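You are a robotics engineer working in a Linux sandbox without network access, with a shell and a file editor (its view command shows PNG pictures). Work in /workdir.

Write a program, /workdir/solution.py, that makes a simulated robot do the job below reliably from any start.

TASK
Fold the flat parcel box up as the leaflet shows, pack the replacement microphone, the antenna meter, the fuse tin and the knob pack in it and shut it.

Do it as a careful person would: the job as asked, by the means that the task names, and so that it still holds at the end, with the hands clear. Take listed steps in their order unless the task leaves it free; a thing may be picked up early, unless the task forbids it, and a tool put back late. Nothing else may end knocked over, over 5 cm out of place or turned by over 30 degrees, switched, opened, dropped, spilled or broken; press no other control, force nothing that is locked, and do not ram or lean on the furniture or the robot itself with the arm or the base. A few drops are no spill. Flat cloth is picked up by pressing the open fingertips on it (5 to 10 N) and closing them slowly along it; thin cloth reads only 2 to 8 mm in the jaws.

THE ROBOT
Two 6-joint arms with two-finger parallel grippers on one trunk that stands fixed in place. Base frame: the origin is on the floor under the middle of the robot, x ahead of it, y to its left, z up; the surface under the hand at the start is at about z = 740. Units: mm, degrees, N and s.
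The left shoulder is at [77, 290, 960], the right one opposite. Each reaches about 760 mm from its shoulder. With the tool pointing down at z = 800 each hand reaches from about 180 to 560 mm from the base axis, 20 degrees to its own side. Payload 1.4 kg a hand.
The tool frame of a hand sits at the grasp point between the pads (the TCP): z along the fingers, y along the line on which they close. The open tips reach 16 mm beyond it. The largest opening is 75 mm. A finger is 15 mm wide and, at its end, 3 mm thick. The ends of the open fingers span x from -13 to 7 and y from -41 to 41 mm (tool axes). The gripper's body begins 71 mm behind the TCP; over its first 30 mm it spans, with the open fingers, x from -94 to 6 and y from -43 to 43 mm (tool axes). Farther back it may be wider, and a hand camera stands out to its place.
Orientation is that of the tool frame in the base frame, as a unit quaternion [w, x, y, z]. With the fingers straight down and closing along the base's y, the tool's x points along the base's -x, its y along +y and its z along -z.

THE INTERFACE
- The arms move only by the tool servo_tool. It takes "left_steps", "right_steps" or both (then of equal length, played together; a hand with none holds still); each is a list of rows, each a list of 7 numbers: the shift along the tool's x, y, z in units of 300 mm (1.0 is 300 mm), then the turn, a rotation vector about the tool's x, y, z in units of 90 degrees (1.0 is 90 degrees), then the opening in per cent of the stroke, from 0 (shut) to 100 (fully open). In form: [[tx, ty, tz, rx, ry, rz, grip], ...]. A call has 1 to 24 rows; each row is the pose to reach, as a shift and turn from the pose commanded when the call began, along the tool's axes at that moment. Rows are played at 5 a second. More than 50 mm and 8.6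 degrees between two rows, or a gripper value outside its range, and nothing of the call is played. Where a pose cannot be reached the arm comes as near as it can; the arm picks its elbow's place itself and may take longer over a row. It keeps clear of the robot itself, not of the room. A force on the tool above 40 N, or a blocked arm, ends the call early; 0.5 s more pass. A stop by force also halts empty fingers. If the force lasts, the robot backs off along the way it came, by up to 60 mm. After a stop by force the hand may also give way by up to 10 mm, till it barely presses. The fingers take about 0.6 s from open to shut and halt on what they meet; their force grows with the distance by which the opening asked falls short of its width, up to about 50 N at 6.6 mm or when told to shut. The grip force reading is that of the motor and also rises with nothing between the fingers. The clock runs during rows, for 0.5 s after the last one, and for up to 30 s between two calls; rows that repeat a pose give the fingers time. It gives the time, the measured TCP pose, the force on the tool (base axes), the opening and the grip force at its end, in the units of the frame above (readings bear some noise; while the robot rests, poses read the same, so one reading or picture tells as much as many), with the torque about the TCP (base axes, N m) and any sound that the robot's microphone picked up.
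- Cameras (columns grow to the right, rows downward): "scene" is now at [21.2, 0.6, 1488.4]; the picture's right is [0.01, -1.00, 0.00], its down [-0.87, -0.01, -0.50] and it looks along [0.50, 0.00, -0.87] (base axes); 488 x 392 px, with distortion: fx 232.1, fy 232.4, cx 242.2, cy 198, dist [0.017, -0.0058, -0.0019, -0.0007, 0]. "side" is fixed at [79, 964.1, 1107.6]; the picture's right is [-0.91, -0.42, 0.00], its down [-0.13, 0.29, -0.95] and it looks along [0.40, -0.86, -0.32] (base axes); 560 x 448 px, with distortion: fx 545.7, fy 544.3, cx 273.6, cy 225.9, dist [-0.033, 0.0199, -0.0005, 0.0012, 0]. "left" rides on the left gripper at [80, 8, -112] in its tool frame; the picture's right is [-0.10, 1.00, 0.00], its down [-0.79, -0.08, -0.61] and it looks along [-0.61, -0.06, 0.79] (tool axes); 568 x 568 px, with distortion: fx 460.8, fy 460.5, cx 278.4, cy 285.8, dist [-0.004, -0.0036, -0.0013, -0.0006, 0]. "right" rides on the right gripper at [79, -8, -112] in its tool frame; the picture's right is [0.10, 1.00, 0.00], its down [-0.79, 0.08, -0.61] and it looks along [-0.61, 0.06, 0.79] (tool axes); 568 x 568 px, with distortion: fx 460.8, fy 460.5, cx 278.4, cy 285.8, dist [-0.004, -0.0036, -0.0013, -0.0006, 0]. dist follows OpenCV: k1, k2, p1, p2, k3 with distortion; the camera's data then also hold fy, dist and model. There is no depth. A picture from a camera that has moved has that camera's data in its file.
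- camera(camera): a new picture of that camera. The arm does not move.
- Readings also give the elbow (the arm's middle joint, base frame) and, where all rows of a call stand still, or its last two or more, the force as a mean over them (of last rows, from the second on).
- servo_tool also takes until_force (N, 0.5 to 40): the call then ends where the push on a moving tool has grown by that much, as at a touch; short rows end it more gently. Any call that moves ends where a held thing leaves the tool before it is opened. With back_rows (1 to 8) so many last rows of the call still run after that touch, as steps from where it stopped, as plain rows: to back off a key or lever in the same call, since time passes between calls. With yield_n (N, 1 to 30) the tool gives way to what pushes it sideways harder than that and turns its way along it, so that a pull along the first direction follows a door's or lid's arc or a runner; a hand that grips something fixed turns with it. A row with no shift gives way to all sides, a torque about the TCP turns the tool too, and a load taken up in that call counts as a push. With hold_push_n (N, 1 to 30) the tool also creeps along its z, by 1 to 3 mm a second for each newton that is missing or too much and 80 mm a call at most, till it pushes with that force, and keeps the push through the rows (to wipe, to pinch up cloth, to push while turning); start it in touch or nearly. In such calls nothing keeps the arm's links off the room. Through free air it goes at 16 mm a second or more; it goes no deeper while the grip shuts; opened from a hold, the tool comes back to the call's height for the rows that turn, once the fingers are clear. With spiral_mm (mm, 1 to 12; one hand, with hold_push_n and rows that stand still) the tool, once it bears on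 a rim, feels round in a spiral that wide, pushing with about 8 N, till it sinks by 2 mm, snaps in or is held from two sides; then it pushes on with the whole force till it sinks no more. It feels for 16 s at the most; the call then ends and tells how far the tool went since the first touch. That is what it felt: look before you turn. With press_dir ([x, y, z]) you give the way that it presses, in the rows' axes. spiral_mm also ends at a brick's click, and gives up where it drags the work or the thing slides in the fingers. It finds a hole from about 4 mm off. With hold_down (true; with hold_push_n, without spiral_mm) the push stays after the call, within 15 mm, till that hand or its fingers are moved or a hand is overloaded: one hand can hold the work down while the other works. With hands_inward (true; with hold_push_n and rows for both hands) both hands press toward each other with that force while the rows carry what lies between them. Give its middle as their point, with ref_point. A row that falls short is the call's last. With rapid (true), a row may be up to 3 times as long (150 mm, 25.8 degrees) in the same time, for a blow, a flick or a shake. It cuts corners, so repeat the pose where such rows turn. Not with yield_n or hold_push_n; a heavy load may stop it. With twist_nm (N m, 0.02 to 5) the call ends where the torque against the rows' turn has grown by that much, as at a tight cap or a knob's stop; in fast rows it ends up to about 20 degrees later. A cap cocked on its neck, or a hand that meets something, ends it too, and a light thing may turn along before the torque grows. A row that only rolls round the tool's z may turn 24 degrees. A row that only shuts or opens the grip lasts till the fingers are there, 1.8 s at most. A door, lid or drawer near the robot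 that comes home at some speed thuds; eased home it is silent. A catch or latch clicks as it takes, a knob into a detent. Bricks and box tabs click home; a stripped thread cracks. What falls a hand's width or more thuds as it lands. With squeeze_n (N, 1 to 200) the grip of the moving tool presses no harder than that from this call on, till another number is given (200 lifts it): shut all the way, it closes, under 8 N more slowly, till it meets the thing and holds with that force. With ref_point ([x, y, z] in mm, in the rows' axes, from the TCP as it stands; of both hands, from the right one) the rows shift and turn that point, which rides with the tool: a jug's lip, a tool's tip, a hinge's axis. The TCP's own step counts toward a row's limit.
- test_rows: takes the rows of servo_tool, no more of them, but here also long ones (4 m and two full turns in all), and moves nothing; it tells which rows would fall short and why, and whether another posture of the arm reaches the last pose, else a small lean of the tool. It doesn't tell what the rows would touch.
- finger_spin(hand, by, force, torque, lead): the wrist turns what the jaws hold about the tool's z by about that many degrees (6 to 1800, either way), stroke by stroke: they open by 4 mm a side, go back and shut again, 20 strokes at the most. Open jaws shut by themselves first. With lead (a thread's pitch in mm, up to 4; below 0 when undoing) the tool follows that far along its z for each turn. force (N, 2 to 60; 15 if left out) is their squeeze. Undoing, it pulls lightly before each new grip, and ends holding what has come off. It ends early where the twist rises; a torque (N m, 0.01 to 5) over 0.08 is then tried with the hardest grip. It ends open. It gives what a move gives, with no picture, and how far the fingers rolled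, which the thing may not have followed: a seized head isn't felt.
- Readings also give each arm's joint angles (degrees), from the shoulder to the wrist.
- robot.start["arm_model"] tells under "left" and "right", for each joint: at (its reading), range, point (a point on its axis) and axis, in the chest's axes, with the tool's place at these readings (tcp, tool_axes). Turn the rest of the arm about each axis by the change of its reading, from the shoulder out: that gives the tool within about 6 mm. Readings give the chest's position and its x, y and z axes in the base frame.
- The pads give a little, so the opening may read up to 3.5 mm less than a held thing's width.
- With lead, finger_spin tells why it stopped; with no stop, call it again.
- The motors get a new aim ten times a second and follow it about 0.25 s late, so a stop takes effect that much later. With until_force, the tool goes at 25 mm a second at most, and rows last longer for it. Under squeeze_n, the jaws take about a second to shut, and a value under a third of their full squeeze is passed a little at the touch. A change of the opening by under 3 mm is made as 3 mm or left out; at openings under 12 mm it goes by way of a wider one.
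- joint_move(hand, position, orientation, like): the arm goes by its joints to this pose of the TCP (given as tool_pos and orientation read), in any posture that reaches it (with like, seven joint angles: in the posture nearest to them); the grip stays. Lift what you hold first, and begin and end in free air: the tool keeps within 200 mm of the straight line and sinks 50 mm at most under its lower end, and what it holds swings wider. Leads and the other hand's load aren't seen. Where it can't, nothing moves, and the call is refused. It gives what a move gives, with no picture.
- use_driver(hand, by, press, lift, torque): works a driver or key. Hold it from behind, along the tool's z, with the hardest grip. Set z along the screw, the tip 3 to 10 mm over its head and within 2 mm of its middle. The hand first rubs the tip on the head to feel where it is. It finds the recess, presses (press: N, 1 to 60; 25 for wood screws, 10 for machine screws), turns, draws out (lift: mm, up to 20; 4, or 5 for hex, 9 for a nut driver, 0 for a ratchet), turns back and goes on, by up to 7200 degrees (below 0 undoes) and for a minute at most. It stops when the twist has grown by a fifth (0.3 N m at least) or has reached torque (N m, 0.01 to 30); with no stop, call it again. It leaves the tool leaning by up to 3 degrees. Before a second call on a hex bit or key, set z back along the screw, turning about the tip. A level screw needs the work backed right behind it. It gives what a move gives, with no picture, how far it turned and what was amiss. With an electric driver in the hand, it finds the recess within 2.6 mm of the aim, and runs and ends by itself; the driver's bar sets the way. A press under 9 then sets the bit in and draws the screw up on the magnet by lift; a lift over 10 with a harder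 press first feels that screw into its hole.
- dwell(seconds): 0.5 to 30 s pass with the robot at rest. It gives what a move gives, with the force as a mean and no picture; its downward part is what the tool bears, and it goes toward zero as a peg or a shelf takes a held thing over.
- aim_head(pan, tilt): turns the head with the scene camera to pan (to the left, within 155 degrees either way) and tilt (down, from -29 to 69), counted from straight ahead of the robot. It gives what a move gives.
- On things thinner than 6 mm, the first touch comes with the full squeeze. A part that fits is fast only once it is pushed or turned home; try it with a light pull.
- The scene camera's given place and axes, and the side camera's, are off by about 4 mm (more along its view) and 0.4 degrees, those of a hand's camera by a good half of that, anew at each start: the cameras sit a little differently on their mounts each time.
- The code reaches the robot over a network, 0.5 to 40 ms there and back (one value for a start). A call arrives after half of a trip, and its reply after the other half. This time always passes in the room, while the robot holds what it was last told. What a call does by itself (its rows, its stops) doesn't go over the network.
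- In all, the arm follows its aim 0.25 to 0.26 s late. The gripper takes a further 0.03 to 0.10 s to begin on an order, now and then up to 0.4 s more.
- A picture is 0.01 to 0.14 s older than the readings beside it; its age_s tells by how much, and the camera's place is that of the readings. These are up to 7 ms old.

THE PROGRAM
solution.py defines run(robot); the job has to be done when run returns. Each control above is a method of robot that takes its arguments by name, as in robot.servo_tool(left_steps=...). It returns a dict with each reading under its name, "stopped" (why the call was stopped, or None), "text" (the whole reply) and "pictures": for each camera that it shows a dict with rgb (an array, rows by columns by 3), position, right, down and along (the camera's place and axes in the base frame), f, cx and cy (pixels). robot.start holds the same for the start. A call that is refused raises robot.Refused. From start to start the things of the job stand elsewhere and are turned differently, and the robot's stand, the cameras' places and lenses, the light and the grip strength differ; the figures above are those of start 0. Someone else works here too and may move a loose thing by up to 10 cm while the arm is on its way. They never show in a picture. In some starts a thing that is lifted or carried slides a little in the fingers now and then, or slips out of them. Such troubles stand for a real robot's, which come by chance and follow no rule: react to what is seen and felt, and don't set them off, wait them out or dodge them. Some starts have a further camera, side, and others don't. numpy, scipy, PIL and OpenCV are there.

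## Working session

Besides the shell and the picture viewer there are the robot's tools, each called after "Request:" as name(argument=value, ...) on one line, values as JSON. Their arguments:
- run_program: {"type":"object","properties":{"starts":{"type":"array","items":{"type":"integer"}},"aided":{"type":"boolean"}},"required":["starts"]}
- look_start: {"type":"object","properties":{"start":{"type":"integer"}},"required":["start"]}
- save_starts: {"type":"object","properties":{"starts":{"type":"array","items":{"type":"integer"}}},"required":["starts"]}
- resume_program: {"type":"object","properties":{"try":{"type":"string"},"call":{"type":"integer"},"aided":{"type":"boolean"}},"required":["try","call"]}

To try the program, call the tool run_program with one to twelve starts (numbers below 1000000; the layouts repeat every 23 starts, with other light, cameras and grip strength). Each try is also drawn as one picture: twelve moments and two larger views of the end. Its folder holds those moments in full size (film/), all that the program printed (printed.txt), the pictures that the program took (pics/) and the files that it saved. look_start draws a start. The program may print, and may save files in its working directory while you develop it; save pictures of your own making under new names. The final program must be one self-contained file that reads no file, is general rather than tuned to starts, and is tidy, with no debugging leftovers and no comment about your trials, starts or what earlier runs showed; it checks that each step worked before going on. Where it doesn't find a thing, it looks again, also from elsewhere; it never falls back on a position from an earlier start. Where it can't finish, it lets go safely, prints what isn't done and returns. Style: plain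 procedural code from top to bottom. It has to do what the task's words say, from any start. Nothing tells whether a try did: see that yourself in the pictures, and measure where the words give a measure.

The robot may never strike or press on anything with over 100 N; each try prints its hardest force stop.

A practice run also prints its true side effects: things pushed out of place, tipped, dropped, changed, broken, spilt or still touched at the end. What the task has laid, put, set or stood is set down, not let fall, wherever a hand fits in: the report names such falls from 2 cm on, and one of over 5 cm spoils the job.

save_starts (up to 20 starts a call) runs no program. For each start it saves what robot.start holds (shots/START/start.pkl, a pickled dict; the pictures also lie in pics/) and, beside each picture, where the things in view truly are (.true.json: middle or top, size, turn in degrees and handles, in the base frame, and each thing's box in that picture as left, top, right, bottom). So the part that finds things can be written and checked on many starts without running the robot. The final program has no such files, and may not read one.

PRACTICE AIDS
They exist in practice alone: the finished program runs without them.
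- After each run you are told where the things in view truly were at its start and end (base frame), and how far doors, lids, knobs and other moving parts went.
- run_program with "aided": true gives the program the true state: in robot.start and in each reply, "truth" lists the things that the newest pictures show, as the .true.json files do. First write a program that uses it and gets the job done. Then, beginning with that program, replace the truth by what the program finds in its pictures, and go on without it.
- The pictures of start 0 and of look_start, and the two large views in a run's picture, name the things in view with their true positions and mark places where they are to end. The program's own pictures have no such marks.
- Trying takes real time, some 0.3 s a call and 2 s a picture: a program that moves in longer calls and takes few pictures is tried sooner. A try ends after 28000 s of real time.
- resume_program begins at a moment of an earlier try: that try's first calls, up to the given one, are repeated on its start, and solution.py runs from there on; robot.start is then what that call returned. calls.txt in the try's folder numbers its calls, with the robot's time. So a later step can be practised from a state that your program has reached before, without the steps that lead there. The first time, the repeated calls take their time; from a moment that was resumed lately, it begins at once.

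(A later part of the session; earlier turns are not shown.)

```bash
cd /workdir && cat src/d_survey.py src/z_run.py src/dbg.py
```

```text
# ---------------------------------------------------------------- keeping clear

def spread_over(outline, step):
    """Points on and within an outline."""
    corners = np.array(outline, np.float32)
    rim = [np.linspace(a, b, int(np.linalg.norm(b - a) / step) + 1, endpoint=False)
           for a, b in zip(corners, np.roll(corners, -1, 0))]
    us, vs = (np.arange(low, high, step, dtype=float) for low, high in zip(corners.min(0), corners.max(0)))
    inside = [(u, v) for u in us for v in vs if cv2.pointPolygonTest(corners, (u, v), True) > step / 2]
    points = np.vstack(rim + [np.reshape(inside, (-1, 2))])
    return np.c_[points, np.zeros(len(points))]


SHEETS = [spread_over(panel[3], 10) for panel in PANELS.values()]
TOPS = {name: spread_over(oblong(-length / 2, length / 2, width / 2), 6) + height * Z
        for name, ((length, width, height), outline, patch) in ITEMS.items()}


def in_box(pose):
    """A thing's pose in the box's frame."""
    return np.r_[(heading().T @ np.r_[pose[:2] - S['box'][:2], 0])[:2], pose[2] - S['box'][2]]


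def floor_under(pose):
    return 3. * (np.abs(in_box(pose)[:2]) < [96, 79]).all()


def obstacles(without=None):
    """Points on the box, the leaflet and the things to pack."""
    parts = [points @ R.T + shift for R, shift, points in zip(*panel_frames(S['box'], S['fold']), SHEETS)]
    parts += [to_room(TOPS[name] + floor_under(pose) * Z, pose) for name, pose in S['items'].items() if name != without]
    points = np.vstack(parts + [leaflet_points()])
    return points[points[:, 2] > TABLE + 8]


def hand_room(p, R, gap, points):
    """The room between a hand, with its fingertips at p, and some points or the table."""
    x, y, z = ((points - p) @ R + TIP).T
    y = np.abs(y)
    thick, back = np.interp(-z, (-16, 20, 54), (3, 10, 24)), np.interp(-z, (-16, 20, 54), (-6, -36, -62))
    parts = [(z - 16, -72 - z, x - 6.5, .75 * (back - x), gap / 2 - y, y - gap / 2 - thick),
             (z + 75, -190 - z, x - 11, -98 - x, y - 47), (z + 94, -140 - z, x - 104, -x, y - 34)]
    hull = (HULL[HULL[:, 2] < 0] - TIP) @ R.T + p
    return min(min(np.max(part, axis=0).min() for part in parts), hull[:, 2].min() - TABLE - 4)


def stand_room(hand, q, gap=75):
    """The room between a hand, as it truly is and as it is read, and the slab that the arms stand on."""
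    rings = [(-6, 3, 16), (-36, 10, -20), (-64, 18, -40), (-92, 26, -58), (-94, 43 - gap / 2, -100)]
    hull = [(x, s * (gap / 2 + y), z) for back, y, z in rings for x in (back, 7) for s in (-1, 1)]
    hull += [(98, s * 26, z) for s in (-1, 1) for z in (-105, -140)]
    points = np.vstack([hull @ R.T + p for p, R in (true_pose(hand, q), forward(hand, q)[:2])])
    return np.linalg.norm(np.maximum(np.abs(points - [0, 0, 823]) - [160, 425, 37], 0), axis=1).min()


def room_at(hand, p, R, point=TIP, gap=75):
    """Degrees left at the joints, or millimetres to spare between the hand and the robot's stand, at a pose."""
    q, room = solve(hand, p - R @ point, R)
    return room if room < -10 else min(room, stand_room(hand, q, gap) - 14)


def clearance(hand, q, gap, things, other):
    """The room between an arm and the table, the things on it, the robot's stand and the other arm's balls."""
    middles, radii = balls(hand, q + ARM[hand]['offset'], gap)
    middles = middles + ARM[hand]['shift']
    arms = np.linalg.norm(middles[:, None] - other[0], axis=2) - radii[:, None] - other[1]
    return min((things.query(middles)[0] - radii).min(), (middles[:, 2] - radii).min() - TABLE - 15,
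               stand_room(hand, q, gap), arms.min() + 5)


def travel(hand, p, R, gap=None, point=TIP):
    """Swing to a pose in free air, by the shortest of some ways that keeps clear of everything."""
    start, goal = ARM[hand]['q'], nearest(hand, p, R, point)
    ARM[hand].update(lead=(ARM[hand]['lead'] + FRICTION) / 2, sag=ARM[hand]['sag'] / 2)
    things, wide, known = cKDTree(obstacles()), max(opening(hand), gap or 0), {}
    idle, = set(SIDE) - {hand}
    middles, radii = balls(idle, ARM[idle]['q'] + ARM[idle]['offset'], opening(idle))

    def lifted(q):
        at, axes = true_pose(hand, q)
        ways = [(0, 35), (35, 0), (0, 80), (70, 30), (0, 140), (60, 110), (0, 210)]
        found = [solve(hand, at - back * axes[:, 2] + up * Z, axes)[0] for back, up in ways]
        return [q] + [np.clip(q, LIMITS[:, 0] + 3, LIMITS[:, 1] - 3) for q in found]

    def leg(a, b):
        key = (a.tobytes(), b.tobytes())
        if key not in known:
            count = int(np.abs((b - a) * [2, 2, 2, 1, 1, .5]).max() / 6) + 2
            known[key] = min(clearance(hand, q, wide, things, (middles + ARM[idle]['shift'], radii))
                             for q in np.linspace(a, b, count))
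        return known[key]

    wanted = min(28., leg(start, start) - 1, leg(goal, goal) - 1)
    ways = [[start, a, b, goal] for a in lifted(start) for b in lifted(goal)]
    ways.sort(key=lambda stops: np.abs(np.diff(stops, axis=0)[:, :5]).sum())
    best = (-np.inf, None)
    for stops in ways:
        room = min(leg(stops[0], stops[1]), leg(stops[2], stops[3]), wanted)
        if room > best[0]:
            far = np.abs(stops[1] - stops[2]).max() > 12
            room = min(room, leg(stops[1], stops[2]) - far * (28 - wanted))
            best = max(best, (room, stops), key=lambda pair: pair[0])
        if best[0] >= wanted:
            break
    if best[0] < min(wanted - 3, 10): print('   travel', hand, 'wanted %d got %d' % (wanted, best[0]))
    rows = []
    for a, b in zip(best[1][:-1], best[1][1:]):
        if a is not b:
            rows += sweep_joints(hand, b, None if a is start and b is not goal else gap)
            rows += rows[-1:] if b is not goal else []
    return play({hand: rows})


def leaning(hand, p, spin=0., pitch=0., roll=0.):
    """Tool axes at p: pointing down, pitched away from the shoulder, rolled and spun about the fingers."""
    azimuth = np.degrees(np.arctan2(p[1] - 300 * SIDE[hand], p[0] - 60))
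    return rot(Z, azimuth) @ rot(Y, -pitch) @ rot(X, roll) @ rot(Z, spin) @ DOWN


def rest_pose(hand):
    p = np.array([250., 470 * SIDE[hand], 920])
    return p, leaning(hand, p)


def park(hand):
    if np.linalg.norm(where(hand) - rest_pose(hand)[0]) > 30:
        travel(hand, *rest_pose(hand), 75)


def viewpoint(hand, target, spin, pitch, roll, distance=250):
    """A reachable tool pose, clear of everything, from which the hand's camera sees the target."""
    points = obstacles()
    for more in (0, 10, 20, 30, 40, -10):
        R = leaning(hand, target, spin, pitch + more, roll)
        for back in range(distance, distance + 130, 20):
            p = target - R @ (unit([-.42, 0, .91]) * back + [80, 0, -112] - TIP)
            low = p[2] - 38 * abs(R[2, 1])
            if low > TABLE + 60 and hand_room(p, R, 75, points) > 25 and room_at(hand, p, R) > 6:
                return p, R
    return None


# ---------------------------------------------------------------- looking round

def find_blank():
    """Find the flat box, the table's edges and the leaflet with the scene camera."""
    for pan in (15, 35, -5):
        call('aim_head', pan=pan, tilt=62)
        picture = photo('scene')
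        pose, share = match_blank(picture, range(-90, 91, 3))
        if share > .5:
            for reach in (4, 3, 2):
                marks = blank_marks(picture, picture['camera'], pose, reach)
                pose = least_squares(lambda x: misfit(picture, picture['camera'], x, marks), pose,
                                     loss='cauchy', f_scale=.4).x
            S['box'] = S['first seen'] = pose
            S.update(table=find_table(picture), leaflet=find_leaflet(picture), pan=pan)
            if S['leaflet'] is not None:
                return
    raise GiveUp('the flat box and its leaflet were not found')


def find_items(names):
    """Find these things with the scene camera, turning the head if need be."""
    for hand in SIDE:
        park(hand)
    before = {name: S['items'].pop(name) for name in names if name in S['items']}
    for pan in (S['pan'], S['pan'] - 25, S['pan'] - 45):
        call('aim_head', pan=pan, tilt=62)
        S['items'].update(spot_items(photo('scene'), [name for name in names if name not in S['items']]))
        if set(names) <= set(S['items']):
            break
    S['items'].update({name: pose for name, pose in before.items()
                       if name in S['items'] and np.linalg.norm((S['items'][name] - pose)[:2]) < 22})
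    call('aim_head', pan=S['pan'], tilt=62)
    return set(names) <= set(S['items'])


VIEWS = {       # place looked at (u, v), then spin, pitch and roll of the hand
    'left': [(-40, 130, 0, 0, 0), (30, 140, -80, 0, 0), (-60, -70, -80, -20, 0), (40, -110, 0, 20, -25),
             (-40, -110, 80, 0, 0), (40, 110, 80, 35, 0), (40, 120, 0, 15, 25), (0, -120, 0, 0, 0),
             (0, 200, 40, 10, 0), (-20, -100, -40, 10, 0)],
    'right': [(0, -140, 0, 0, 0), (-40, -120, 75, 20, 0), (0, -90, 0, 45, 20), (30, -120, -75, 20, 0),
              (0, -120, 0, 25, -25), (-30, -110, 40, 45, -15), (-20, -130, -40, 10, 0), (0, -100, -30, 40, 0),
              (20, -130, 30, 15, 15)],
}


def learn_arms():
    """The readings are some degrees off: find the true joint angles from pictures of the flat blank."""
    views, done = [], []
    for hand in SIDE:
        count = 0
        for u, v, *angles in VIEWS[hand]:
            pose = viewpoint(hand, place(u, v, 0), *angles)
            if pose is None or count == 7:
                continue
            travel(hand, *pose, 75)
            settle(hand, within=3)
            picture = photo(hand)
            marks = fit_view(picture, S['box'])
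            if marks:
                views.append((picture, marks))
                count += 1
                error = calibrate(done + [hand], views)
        park(hand)
        print(hand, count, count and round(error, 2), ARM[hand]['offset'], ARM[hand]['shift'])
        if count < 4 or error > 2:
            return False
        done.append(hand)
    return True


def survey():
    play({hand: sweep_joints(hand, nearest(hand, *rest_pose(hand), TIP), 75) for hand in SIDE})
    for _ in range(3):
        find_blank()
        if learn_arms() and np.linalg.norm(match_blank(photo('scene'), [S['box'][2]])[0] - S['box']) < 15:
            return
        for arm in ARM.values():
            arm.update(offset=np.zeros(6), shift=np.zeros(3), mount=np.zeros(6))
    raise GiveUp('the arms could not be calibrated')


def look(camera, ranges=None, spread=5., picture=None):
    """Bring the box's pose and some of its creases' angles up to date. Tells whether the picture showed them."""
    picture, ranges = picture or photo(camera), ranges or {}
    for name, pose in S['items'].items():
        blot(picture, picture['hidden'], corners_of(name, pose, 3))
    for wide in (spread, 2.5 * spread):
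        fit = fit_box(picture, S['box'], S['fold'], ranges, wide)
        seen(camera, fit, ranges)
        if fit and fit['share'] > .55 and fit['count'] >= 25:
            sure = [name for name in ranges if fit['unsure'][name] < 3 and fit['shares'][name] > .4]
            S['box'] = fit['pose']
            S['fold'].update({name: fit['fold'][name] for name in sure})
            return len(sure) == len(ranges)
    return False


def inspect(hand, ranges):
    """Measure the box and some of its creases, from elsewhere if need be. Tells whether the hand stayed put."""
    if look(hand, ranges):
        return True
    index = NAMES.index(next(iter(ranges), 'base'))
    for spin, roll in (0, 0), (70, 0), (-70, 0), (0, 25), (0, -25):
        R, shift = (part[index] for part in panel_frames(S['box'], S['fold']))
        pose = viewpoint(hand, R @ SHEETS[index].mean(0) + shift, spin, 10, roll, 290)
        if pose and arm_gap({**{other: ARM[other]['q'] for other in SIDE}, hand: nearest(hand, *pose, TIP)},
                            dict.fromkeys(SIDE, 75)) > 15:
            travel(hand, *pose, 75)
            settle(hand, within=4)
            if look(hand, ranges, 10):
                return False
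    park(hand)
    if not look('scene', ranges, 20):
        raise GiveUp('the box was lost from sight')
    return False


def approach(hand, pose, back, gap, ranges):
    """Bring a hand to some way behind a pose on the box, and look from there where that pose truly is."""
    sure = False
    for _ in range(4):
        p, R = pose()
        travel(hand, p - back * R[:, 2], R, gap)
        settle(hand, within=3)
        if sure:
            break
        sure = not inspect(hand, ranges)
        if not sure and np.linalg.norm(pose()[0] - p) < 12:
            break
    return pose()


# ---------------------------------------------------------------- the job

def get_ready():
    survey()
    foot = np.interp([60, 300], S['leaflet'][:, 1], S['leaflet'][:, 0]).min()
    S.update(work=np.array([np.clip(foot - 180, 384, 396), 175, 0.]), packed=set())


def withdraw():
    """Set down whatever is held, open the fingers and take the hands away."""
    for hand in SIDE:
        try:
            if where(hand)[2] < TABLE + 130 or opening(hand) < 12:
                let_go(hand, min(75, opening(hand) + 25))
            park(hand)
        except (GiveUp, S['robot'].Refused) as reason:
            print('The %s hand could not be taken away: %s.' % (hand, reason))


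STEPS = [(get_ready, 'finding the box'), (clear_table, 'making room'), (fold_sides, 'folding the sides'),
         (fold_ears, 'folding the ears'), (fold_front, 'folding the front wall'), (fold_lid, 'folding the lid'),
         (pack, 'packing'), (shut_lid, 'shutting the box')]


def run(robot):
    begin(robot)
    for index, (step, title) in enumerate(STEPS):
        try:
            step()
        except (GiveUp, robot.Refused) as reason:
            print('Stopped because %s. Not done: %s.' % (reason, ', '.join(title for _, title in STEPS[index:])))
            break
    withdraw()

# ---- dev helpers
import pickle, os, time, sys
np.set_printoptions(precision=1, suppress=True, linewidth=200)
LOG = []; CALLS = []; TRUTH = {}; SHOWN = {}
START = int(os.getcwd().split('start')[-1].split('_')[0]) if 'start' in os.getcwd() else -1
import builtins, glob, traceback
def print(*a, **k):
    with open('log.txt', 'a') as f: builtins.print(*a, file=f)
_call = call
def call(name, **a):
    r = _call(name, **a); S['n'] = S.get('n', 0) + 1
    for t in r.get('truth', []): TRUTH[t['name'].replace('flat parcel box', '').strip() or 'box'] = dict(t, at=S['read']['t'])
    if name == 'servo_tool':
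        CALLS.append({h: (ARM[h]['told'], ARM[h]['q'], ARM[h]['way'], joints(h), r[h + '_wrist_force'], r[h + '_moment'], ARM[h]['push']) for h in SIDE})
    extra = [(k, v) for k, v in r.items() if not any(w in k for w in ('tool_pos', 'orientation', 'force', 'moment', 'opening', 'joint', 'elbow', 'chest', 'head', 'truth', 'pictures', 'text', 'stopped', 'taken', 'so far')) and k != 't']
    if extra or r['stopped']: print('  NOTE', S['n'], r['stopped'], extra)
    if name == 'camera':
        c = a['camera']
        if c in r['pictures']: LOG.append(dict(n=S['n'], cam=c, pic=r['pictures'][c], q={h: joints(h) for h in SIDE}, op={h: opening(h) for h in SIDE}, arm=pickle.loads(pickle.dumps(ARM)), truth=dict(TRUTH), tag=S.get('tag'), box=pickle.loads(pickle.dumps(S.get('box'))), fold=dict(S.get('fold', {}))))
    return r
def dump():
    pickle.dump(LOG, open('log.pkl', 'wb')); pickle.dump(CALLS, open('calls.pkl', 'wb'))
def mark(name):
    pickle.dump(({k: v for k, v in S.items() if k != 'robot'}, ARM, TRUTH), open('ck_%s.pkl' % name, 'wb')); print('MARK', name, 'call', S['n'], 't', S['read']['t'])
def restore(robot, path):
    s, a, t = pickle.load(open(path, 'rb')); t = {k: dict(v, at=0) for k, v in t.items()}; S.update(s); ARM.update(a); TRUTH.update(t); S['robot'] = robot
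    for h in SIDE: ARM[h].setdefault('force', np.zeros(3))
def ang():
    s = ' '.join(''.join(w[0] for w in k.split()).upper() + '=%d' % t['now'] + ('' if t['at'] > S['read']['t'] - .45 else '?') for k, t in sorted(TRUTH.items()) if 'now' in t and abs(t['now'] - SHOWN.get(k, 0)) > 1.2)
    for k, t in TRUTH.items():
        if 'now' in t and abs(t['now'] - SHOWN.get(k, 0)) > 1.2: SHOWN[k] = t['now']
    if 'box' in TRUTH:
        t = TRUTH['box']; s += ' box %s %d %d' % (np.round(t['centre']).astype(int).tolist(), t['yaw'], t['tilt'])
    return s
def st(h, tag='', point=TIP):
    c, B = place(0, 0, 0), heading()
    p, R = true_pose(h, joints(h)); w, Rw = true_pose(h, ARM[h]['q']); r = S['read']
    print(f"[{S['n']}] {tag} {h[0]}", B.T @ (p + R @ point - c), 'e', B.T @ (p + R @ point - w - Rw @ point), 'r', B.T @ turn_of(R @ Rw.T), 'f', B.T @ ARM[h]['force'], 'op', r[h + '_opening'], r[h + '_gripper_force'], ang(), 'ROOM %d' % S['room'] if S.get('room', 99) < 40 else ''); S['room'] = 99
def peek(tag=None):
    S['tag'] = tag
    call('camera', camera='scene')
    try: call('camera', camera='side')
    except Exception: pass
    S['tag'] = None
def true_box():
    P = {'left side': (-96.5, 0), 'right side': (96.5, 0), 'front wall': (0, -79), 'back wall': (0, 79)}
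    n = TRUTH['box']['at']
    A = [(0, 0)] + [P[k] for k in P if k in TRUTH and TRUTH[k]['at'] > n - 2]; B = [TRUTH['box']['centre'][:2]] + [TRUTH[k]['pivot'][:2] for k in P if k in TRUTH and TRUTH[k]['at'] > n - 2]
    A = np.array(A, float); B = np.array(B, float)
    return least_squares(lambda x: np.r_[(A @ rot(Z, x[2])[:2, :2].T + x[:2] - B).ravel(), x[2] - TRUTH['box']['yaw']], np.r_[B[0], TRUTH['box']['yaw']]).x
TNAMES = {'front': 'front wall', 'top': 'wall top', 'inner': 'inner wall', 'back': 'back wall', 'lid': 'lid', 'flap': 'lid flap'}
for _e, _n in (('near', 'left'), ('far', 'right')):
    TNAMES.update({_e + ' side': _n + ' side', _e + ' wing': _n + ' lid wing', _e + ' front ear': _n + ' front ear', _e + ' back ear': _n + ' back ear'})
def true_fold(T=None):
    T = T or TRUTH
    f = {k: T.get(v, {}).get('now', 0.) for k, v in TNAMES.items()}
    n = T['box']['at']; fresh = [k for k in ('back', 'lid', 'flap', 'near wing', 'far wing') if TNAMES[k] in T and T[TNAMES[k]]['at'] > n - 2]
    stale = [k for k in ('back', 'lid') if k not in fresh]
    if stale and fresh:
        pose = np.r_[T['box']['centre'][:2], T['box']['yaw']]; old = np.array([S.get('fold', f)[k] for k in stale])
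        def err(x):
            g = {**f, **dict(zip(stale, x))}; out = []
            for k in fresh:
                o = np.array(PANELS[k][3]); R, t = folded(k, g)
                out.append(to_room(R @ np.r_[(o.min(0) + o.max(0)) / 2, 0] + t, pose) - T[TNAMES[k]]['centre'])
            return np.r_[np.ravel(out), (x - old) / 15]
        f.update(zip(stale, least_squares(err, old).x))
    return f

def short(k): return ''.join(w[0] for w in k.split()).upper() if ' ' in k else k
def seen(camera, fit, ranges):
    if LOG: LOG[-1].update(ranges=dict(ranges), items=dict(S['items']))
    if not fit: return print('   look', S['n'], camera, 'NO FIT', ranges)
    s = '   look %d %s moved %s share %.2f n %d' % (S['n'], camera, fit['pose'] - S['box'], fit['share'], fit['count'])
    if 'box' in TRUTH:
        s += ' err %s' % (fit['pose'] - true_box()); t = true_fold()
    for k in ranges:
        s += ' %s %.0f%s u%.1f s%.1f' % (short(k), fit['fold'][k], '/%.0f' % t[k] if 'box' in TRUTH else '', fit['unsure'][k], fit['shares'][k])
    print(s)
TITEMS = {'microphone': 'replacement microphone'}
def true_item(name):
    t = TRUTH.get(TITEMS.get(name, name))
    return None if t is None else np.r_[t['centre'][:2], t['yaw'] + 90]
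def sighted(name, best, found, score):
    t = true_item(best)
    if LOG: LOG[-1].update(item=name, items=dict(S['items']))
    print('   sight', S['n'], name, '' if best == name else 'IS ' + best, found, 'score %.2f' % score, '' if t is None else 'err %s' % np.r_[(found - t)[:2], (found[2] - t[2] + 90) % 180 - 90])
def run(robot):
    begin(robot); first = 0; S['n'] = 0; note = 'DONE'
    if robot.start['t'] > 1:
        for path in sorted(glob.glob('/workdir/runs/*_start%d/ck_*.pkl' % START))[::-1]:
            s = pickle.load(open(path, 'rb'))[0]
            if abs(s['read']['t'] - robot.start['t']) < .35 and 'next' in s:
                restore(robot, path); first = [f.__name__ for f, _ in STEPS].index(S['next']); print('resumed', path); break
        else: raise Exception('no checkpoint')
    if first and 'AFTER' in globals(): AFTER()
    try:
        for step, title in STEPS[first:]:
            S['next'] = step.__name__
            if S['n']: mark(step.__name__)
            if step.__name__ == globals().get('UNTIL'): note = 'UNTIL'; break
            step()
            if step is get_ready: print('scene', S['box'], 'table', np.array(S['table']), 'leaflet', S['leaflet'].ravel(), 'work', S['work'])
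    except Exception as e:
        note = 'FAILED in %s: %r' % (S['next'], e); print(traceback.format_exc())
        try: peek('fail')
        except Exception: pass
    try:
        if note == 'DONE': withdraw(); peek('end')
    except Exception: print(traceback.format_exc())
    SHOWN.clear(); print(note, ang()); builtins.print(note, 't', S['read']['t'], 'calls', S['n'])
    dump()
```

```bash
cd /workdir && cat src/e_fold.py
```

```text
# ---------------------------------------------------------------- working the card

def fingertip(R, toward, gap):
    """The tool point at the end of that finger which lies toward a direction."""
    return TIP + np.sign(R[:, 1] @ toward) * Y * gap / 2


def tilted(camera, toward=X, degrees=0.):
    """Tool axes with the camera on one side and the hand leaning over toward a level direction."""
    return rot(np.cross(Z, toward), degrees) @ frame(-Z, camera)


def springs_to(angle):
    """The angle at which a crease comes to rest after it was held at this one."""
    return .62 * angle - 6


def about(name, by):
    return {name: (S['fold'][name] - by, S['fold'][name] + by)}


def let_go(hand, gap=36, back=50):
    """Open the fingers and draw them off along their length."""
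    if ARM[hand]['force'].any():
        move(hand, (where(hand), None), rows=3)
    move(hand, (None, None), gap=gap, rest=1)
    p, R = true_pose(hand, ARM[hand]['q'])
    stops = [(p + R @ (TIP - d * Z), R) for d in range(5, back + 1, 5)]
    move(hand, (None, None), *[stop for stop in stops if room_at(hand, *stop) > -4][-1:], step=15)
    settle(hand, within=4)


def grab(hand, pose, gap, ranges, width=2.8, squeeze=22, back=55):
    """Take a wall or a panel by its faces."""
    for _ in range(3):
        p, R = approach(hand, pose, back, gap, ranges)
        move(hand, (p - (back - 12) * R[:, 2], R), (p, R), step=12)
        settle(hand, within=2)
        st(hand, 'around')
        if np.linalg.norm(where(hand) - p) < 9:
            move(hand, (None, None), gap=0, squeeze=squeeze, rest=4)
            st(hand, 'gripped')
            if abs(opening(hand) - width) < 1.6:
                return
        let_go(hand, gap, back)
    raise GiveUp('the card could not be taken')


def touch_down(hand, p, press, point=TIP, along=-Z):
    """Lower a tool point slowly onto a surface at about p and press on it. Gives the place where it rests."""
    move(hand, (p + 5 * Z, None), point=point, step=3)
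    move(hand, (p - 3 * Z, None), point=point, step=1.5, force=-press / 3 * Z)
    p = np.r_[p[:2], where(hand, point)[2]]
    move(hand, (p, None), point=point, force=press * along, rows=5)
    return p


def hold_down(hand, pose, press=20):
    """Pin the card to the table with the shut fingers."""
    p, R = pose()
    travel(hand, p + 45 * Z, R, 0)
    settle(hand, within=3)
    look(hand)
    p, R = pose()
    move(hand, (p + 14 * Z, R), step=15)
    settle(hand, within=2)
    touch_down(hand, p + 3 * Z, press)
    st(hand, 'hold')


def lift_off(hand):
    move(hand, (where(hand), None), rows=3)
    move(hand, (where(hand) + 40 * Z, None), step=15)


def pinch_up(name, spot, out, camera, length, enough, goal=44, back=0, squeeze=8, press=12, inset=5, slide=2, slant=0.):
    """Raise a flat panel: one fingertip presses beside its crease, the other takes its edge, and the hand rolls."""
    hand = 'left'
    rolled = lambda roll: rot(np.cross(way(*out), Z), roll) @ tilted(way(*camera), way(*camera), back)
    inner = lambda gap: fingertip(rolled(0), -way(*out), gap)
    above = lambda: (place(*spot) + (37.5 - inset) * way(*out), rolled(-2.5))
    for _ in range(8):
        approach(hand, above, 62, 75, {name: (-4, min(75, S['fold'][name] + 32))})
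        now = S['fold'][name]
        if enough():
            return
        width = length * np.cos(np.radians(now)) + 1.5 * np.sin(np.radians(now))
        gap = min(75., width + 13)
        foot = place(*spot) - inset * way(*out) + 3 * Z
        move(hand, (foot + (now + 18) * Z, rolled(-2.5)), (foot + 10 * Z, None), point=inner(gap), gap=gap, step=15)
        settle(hand, inner(gap))
        along = -Z - slant * way(*out)
        foot = touch_down(hand, foot, press, inner(gap), along) + slide * way(*out)
        st(hand, 'press', inner(gap))
        hold = dict(force=press * along)
        rows = []
        for gap in np.linspace(gap, width + inset - 3, max(2, int((gap - width - inset + 3) / 3.2) + 1))[1:]:
            rows += plan(hand, [(foot, None)], point=inner(gap), gap=gap, rows=2, **hold)
        play({hand: rows}, squeeze_n=200)
        move(hand, (None, None), point=inner(gap), gap=0, squeeze=squeeze, rest=2, **hold)
        gap = opening(hand)
        st(hand, 'sq', inner(gap))
        if gap > width - 12:
            most = max(roll for roll in range(goal + 1) if roll == 0 or room_at(hand, foot, rolled(roll), inner(gap)) > 1)
            move(hand, (foot, rolled(most)), point=inner(gap), angle=2.5, rest=10, **hold)
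            st(hand, 'roll %d' % most, inner(opening(hand)))
            move(hand, (foot, rolled(max(0, springs_to(most) - .38 * now))), point=inner(opening(hand)), angle=5, **hold)
            S['fold'][name] = max(now, springs_to(now + most) - 4)
        move(hand, (foot + 3 * Z, None), point=inner(75), gap=75, rest=2)
        foot = foot - 3 * way(*out)
        move(hand, (foot + 8 * Z, rolled(0)), (foot + 60 * Z, None), point=inner(75))
    raise GiveUp('the %s could not be raised' % name)


# ---------------------------------------------------------------- the side walls and their ears

ENDS = {-1: 'near', 1: 'far'}
SIDE_GRIPS = [(w, v) for w in (-1, 1) for v in (20, 0, 40, -20, -40)]      # the camera's side, the place on the wall
PIN = (0, -125, 0, 36)


def pin_pose(u, v, azimuth, lean, pose=None):
    toward = rot(Z, azimuth) @ -heading(pose)[:, 1]
    return to_room([u, v, 0], pose), tilted(toward, toward, lean)


def grip_room(stops, others, gap=75):
    """The least room that the left arm has at these poses, with the right arm at any of the other joint readings."""
    room = min(room_at('left', *stop, gap=gap) for stop in stops)
    return room if room < 0 else min(room, *((arm_gap(dict(left=solve('left', p - R @ TIP, R)[0], right=other), dict(
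        left=gap, right=0)) - 10) / 2 for p, R in stops for other in others))


def pinch_room(e, grip):
    camera = way(0, grip[0], 0)
    stops = [(place(e * u, grip[1], z), tilted(camera, way(-e, 0, 0), roll))
             for u, z, roll in ((134, 0, -3), (130, 62, -3), (118, 22, 40))]
    return grip_room(stops, [ARM['right']['q']])


def pinch_side(e, angle):
    name, (w, v) = ENDS[e] + ' side', max(SIDE_GRIPS, key=lambda grip: min(pinch_room(e, grip), 10))
    if S['fold'][name] < angle:
        pinch_up(name, (96.5 * e, v, 0), (e, 0, 0), (0, w, 0), 61, lambda: S['fold'][name] >= angle,
                 press=10, slant=np.interp(place(96.5 * e, v, 0)[0], (295, 345), (.33, 0)))


def side_pose(e, grip, angle=90., aside=-1.5, pose=None):
    """The upright tool's pose beside a side wall's edge, with the fingertips 19 mm below that edge."""
    a = np.radians(angle)
    return (to_room([e * (96.5 + 61 * np.cos(a) + 1.5 * np.sin(a) + aside), grip[1], 61 * np.sin(a) - 17.5], pose),
            tilted(grip[0] * heading(pose)[:, 1]))


def take_side(e, grip):
    """Straddle a side wall that stands ajar and close the fingers along its arc, till it is upright between them."""
    hand, name = 'left', ENDS[e] + ' side'
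    span = lambda angle: (19 * np.cos(np.radians(angle)) + 3) / np.sin(np.radians(angle))
    around = lambda: side_pose(e, grip, max(27, S['fold'][name]), -span(max(27, S['fold'][name])) / 2)
    p, R = approach(hand, around, 55, 70, about(name, 16))
    now = max(27, S['fold'][name])
    move(hand, (p + 32 * Z, R), gap=min(70, span(now) + 26), step=12)
    settle(hand, within=2)
    move(hand, (p, R), step=8, rest=1)
    st(hand, 'around')
    if np.linalg.norm(where(hand) - p) < 7:
        rows = plan(hand, [(p, R)], gap=span(now), rows=3)
        for angle in np.linspace(now, 75, 7)[1:]:
            rows += plan(hand, [side_pose(e, grip, angle, -span(angle) / 2)], gap=max(12, span(angle)), rows=2)
        play({hand: rows}, squeeze_n=200)
        move(hand, side_pose(e, grip), gap=0, squeeze=25, rows=3, rest=3)
        st(hand, 'gripped')


def slide_blank():
    """Take the blank by a side wall, slide it to where both hands reach all of it, and pin it there."""
    hand = 'left'
    e = max(ENDS, key=lambda e: min(6, max(pinch_room(e, grip) for grip in SIDE_GRIPS)))
    name, pin = ENDS[e] + ' side', pin_pose(*PIN, S['work'])
    pinning = [solve('right', pin[0] + z * Z - pin[1] @ TIP, pin[1])[0] for z in (0, 45)]
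    path = lambda grip: [side_pose(e, grip, pose=S['box'] + (S['work'] - S['box']) * share) for share in np.linspace(0, 1, 7)]
    held = lambda: abs(opening(hand) - 2.8) < 1.6
    for _ in range(8):
        if not held():
            pinch_side(e, 27)
            grip = max(SIDE_GRIPS, key=lambda grip: min(10, grip_room(path(grip)[-1:], pinning, 50), *(
                room_at(hand, *stop) for stop in path(grip) + [side_pose(e, grip, 30, -20)])))
            take_side(e, grip)
        if held():
            S['fold'][name] = 88
            S['box'] = S['box'] + np.r_[(where(hand) - path(grip)[0][0])[:2], 0]
            look(hand, spread=8)
            if (np.abs(S['box'] - S['work']) < [3.5, 7, 2.5]).all():
                break
            stops, slip = path(grip), where(hand) - path(grip)[0][0]
            move(hand, *[(p + slip + 5 * Z, R) for p, R in stops], step=10, angle=2.5)
            settle(hand, within=2)
            move(hand, (stops[-1][0] + slip + Z, None), rest=1)
            S['box'] = S['work'].copy()
            st(hand, 'carried')
        if not held():
            S['fold'][name] = min(S['fold'][name], 46)
            let_go(hand, 75)
            inspect(hand, {name: (0, 70)})
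    if not held() or (np.abs(S['box'] - S['work']) > [8, 15, 5]).any():
        raise GiveUp('the blank could not be brought within reach')
    hold_down('right', lambda: pin_pose(*PIN))
    move(hand, (where(hand) + way(8 * e, 0, 0), None), gap=75, rows=4, rest=1)
    S['fold'][name] = 50
    let_go(hand, 75)


def sweep_side(e, most, v=20):
    """With the blank held down, draw a side wall up and over with the pad of the outer finger."""
    hand, name = 'left', ENDS[e] + ' side'
    axes = lambda: tilted(way(0, -1, 0), way(0, 1, 0), 12)
    pad = fingertip(axes(), way(e, 0, 0), 75)

    def tip(angle, wide=0., back=0.):
        c, s = np.cos(np.radians(angle)), np.sin(np.radians(angle))
        if angle < 90:
            return place(e * (96.5 + 61 * c + 1.5 * s + wide), v, max(6., 61 * s - 18)) - back * axes()[:, 2], axes()
        return place(e * (96.5 + 43 * c + 1.5 * s + wide), v, 43 * s - 1.5 * c + 1.5), axes()

    def normal(angle):
        slope = np.radians(max(angle, 90))
        return way(-e * np.sin(slope), 0, np.cos(slope))

    approach(hand, lambda: (tip(S['fold'][name], 11)[0] + axes() @ (TIP - pad), axes()), 52, 75, about(name, 14))
    now = S['fold'][name]
    move(hand, tip(now, 11, 30), point=pad, step=12)
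    settle(hand, pad, 2)
    move(hand, tip(now, 11), point=pad, step=8, rest=1)
    st(hand, 'behind', pad)
    move(hand, tip(now), point=pad, step=3, force=3.5 * normal(now), rest=1)
    for angle in np.linspace(now, 90, int(abs(90 - now) / 18) + 2)[1:]:
        steer(hand, tip(angle), point=pad, step=5, most=8)
    st(hand, 'upright', pad)
    play({hand: sum((plan(hand, [tip(angle)], pad, force=3.8 * normal(angle)) for angle in np.arange(most, 90, -5)[::-1]), [])})
    for force in np.arange(4.5, 11, 1.2):
        u, _, z = heading().T @ (where(hand, pad) - place(96.5 * e, v, 0))
        if np.degrees(np.arctan2(z + 2, e * u)) > most:
            break
        move(hand, (None, None), point=pad, force=force * normal(most), rest=1)
    call('dwell', seconds=6)
    st(hand, 'waited %.1f' % force, pad)
    move(hand, *[tip(angle) for angle in np.linspace(most, 80, 11)[1:]], tip(80, 8), point=pad)
    move(hand, (tip(80, 8)[0] + 50 * Z, None), point=pad)
    settle(hand, within=4)
    S['fold'][name] = springs_to(most)
    inspect(hand, {name: (now - 15, 105)})


def fold_sides():
    slide_blank()
    for e in sorted(ENDS, key=lambda e: -S['fold'][ENDS[e] + ' side']):
        for most in (148, 151, 154, 156, None):
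            if S['fold'][ENDS[e] + ' side'] > 80:
                break
            if most is None:
                raise GiveUp('a side wall does not stay up')
            pinch_side(e, 25)
            sweep_side(e, most)


def ear_pose(e, w, angle, side=87, up=44, out=38):
    """The tool's pose with an ear between its fingers."""
    s, a = np.radians([side, angle])
    crease = way(e * np.cos(s), 0, np.sin(s))
    along = way(0, w, 0) * np.cos(a) + way(-e * np.sin(s), 0, np.cos(s)) * np.sin(a)
    return place(e * 96.5, w * 75.8, 1.5) + up * crease + out * along, frame(-crease, e * along)


def fold_ear(e, w):
    hand, name = 'left', '%s %s ear' % (ENDS[e], 'front' if w < 0 else 'back')
    pose = lambda: (ear_pose(e, w, S['fold'][name], S['fold'][ENDS[e] + ' side'])[0], ear_pose(e, w, S['fold'][name])[1])
    for most in (152, 156, 158):
        grab(hand, pose, 44, about(name, 25), squeeze=20, back=50)
        move(hand, *[ear_pose(e, w, angle) for angle in np.linspace(S['fold'][name], most, 22)])
        call('dwell', seconds=4)
        st(hand, 'waited')
        S['fold'][name] = springs_to(most)
        move(hand, *[ear_pose(e, w, angle) for angle in np.linspace(most, S['fold'][name], 9)[1:]])
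        let_go(hand, 30)
        inspect(hand, {name: (20, 120)})
        if S['fold'][name] > 76:
            return
    raise GiveUp('the %s does not stay in' % name)


def fold_ears():
    for ears, pin in ([(-1, -1)], (80, -197, 20, 37)), ([(1, -1), (-1, 1), (1, 1)], (-45, -192, -30, 36)):
        park('left')
        lift_off('right')
        hold_down('right', lambda: pin_pose(*pin))
        for e, w in ears:
            fold_ear(e, w)
    lift_off('right')
    park('right')


# ---------------------------------------------------------------- the double front wall

def front_pose(v, z, lean, u=-10):
    return place(u, v, z), rot(way(0, 1, 0), -15) @ tilted(way(-1, 0, 0), way(0, -1, 0), lean)


def roll_front():
    """Lift the front wall by the inner wall's edge, roll the inner wall over it and squeeze the two together."""
    hand, inward = 'right', way(0, 1, 0)
    inner = lambda gap: fingertip(front_pose(0, 0, 0)[1], inward, gap)
    approach(hand, lambda: front_pose(-219, 9, 28), 55, 0, {})
    move(hand, front_pose(-219, 9, 28), step=12)
    settle(hand, within=1.5)
    floor = touch_down(hand, front_pose(-219, 0, 28)[0], 6)[2] - TABLE
    st(hand, 'floor')
    move(hand, front_pose(-218, floor + 3, 28), rows=3)
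    move(hand, front_pose(-214, floor + 2, 28), step=3)
    move(hand, front_pose(-205, floor + 2, 28), step=3, force=2 * inward, rest=1)
    st(hand, 'touch')
    for v, z in (-202, 6), (-198, 14), (-192, 28), (-178, 50):
        move(hand, front_pose(v, z + floor, 28), step=3, force=way(0, 1.8, .3))
    for v, z in (-150, 76), (-118, 93), (-85, 100), (-65, 100):
        steer(hand, front_pose(v, z, 28), step=6)
    st(hand, 'up')
    for angle, d, lean, gap in ((46, 40, 28, 0), (46, 40, 28, 22), (46, 40, 28, 44), (50, 40, 28, 66), (62, 40, 28, 66),
                                (75, 42, 26, 66), (90, 44, 24, 62), (105, 45, 20, 56), (120, 46, 15, 51),
                                (135, 48, 10, 44), (150, 51, 5, 36), (158, 54, 2, 30)):
        a, b = np.radians([min(angle - 10, 90), angle])
        v = -79 + 6.5 * np.sin(a) + d * np.sin(b) - 1.5 * np.cos(b)
        z = 62.7 + 6.5 * np.cos(a) + d * np.cos(b) + 1.5 * np.sin(b)
        steer(hand, front_pose(v, z, lean), point=inner(gap), gap=gap, step=5, angle=3, squeeze=200)
    st(hand, 'straddle', inner(gap))
    for lean in (0, 6, 12, -4, 14):
        move(hand, front_pose(-72, 11, lean), gap=0, step=5, angle=2, rest=5)
        st(hand, 'squeezed')
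        if opening(hand) < 13:
            break
    shut = abs(opening(hand) - 9) < 2.5
    move(hand, front_pose(-75, 14, 0), gap=34, rows=3, rest=2)
    move(hand, front_pose(-78, 70, 6), front_pose(-85, 100, 12))
    return shut


def fold_front():
    if S['fold']['front'] < 10:
        pinch_up('inner', (-22, -140.2, 0), (0, -1, 0), (-1, 0, 0), 65.3, lambda: S['fold']['inner'] > 5,
                 goal=40, back=12, inset=4, slide=0, press=18, squeeze=6)
    hold_down('left', lambda: (place(0, 35, 0), tilted(way(0, 1, 0), way(0, 1, 0), 30)))
    clicks = S['clicks']
    for _ in range(3):
        if roll_front():
            break
        inspect('right', {'front': (-3, 95), 'inner': (-3, 150)})
    else:
        raise GiveUp('the front wall could not be folded')
    S['fold'].update(front=90, top=81, inner=99)
    lift_off('left')
    park('left')
    for u, press in (-10, 14), (-50, 18), (45, 18), (0, 26), (None, None):
        if S['clicks'] >= clicks + 2:
            break
        if u is None:
            raise GiveUp('the tabs of the front wall did not click home')
        p, R = approach('right', lambda: front_pose(-75.8, 65, 0, u), 35, 3, {})
        move('right', (p + 12 * Z, R), step=12)
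        settle('right')
        touch_down('right', p, press)
        call('dwell', seconds=2)
        st('right', 'seated')
        lift_off('right')
```

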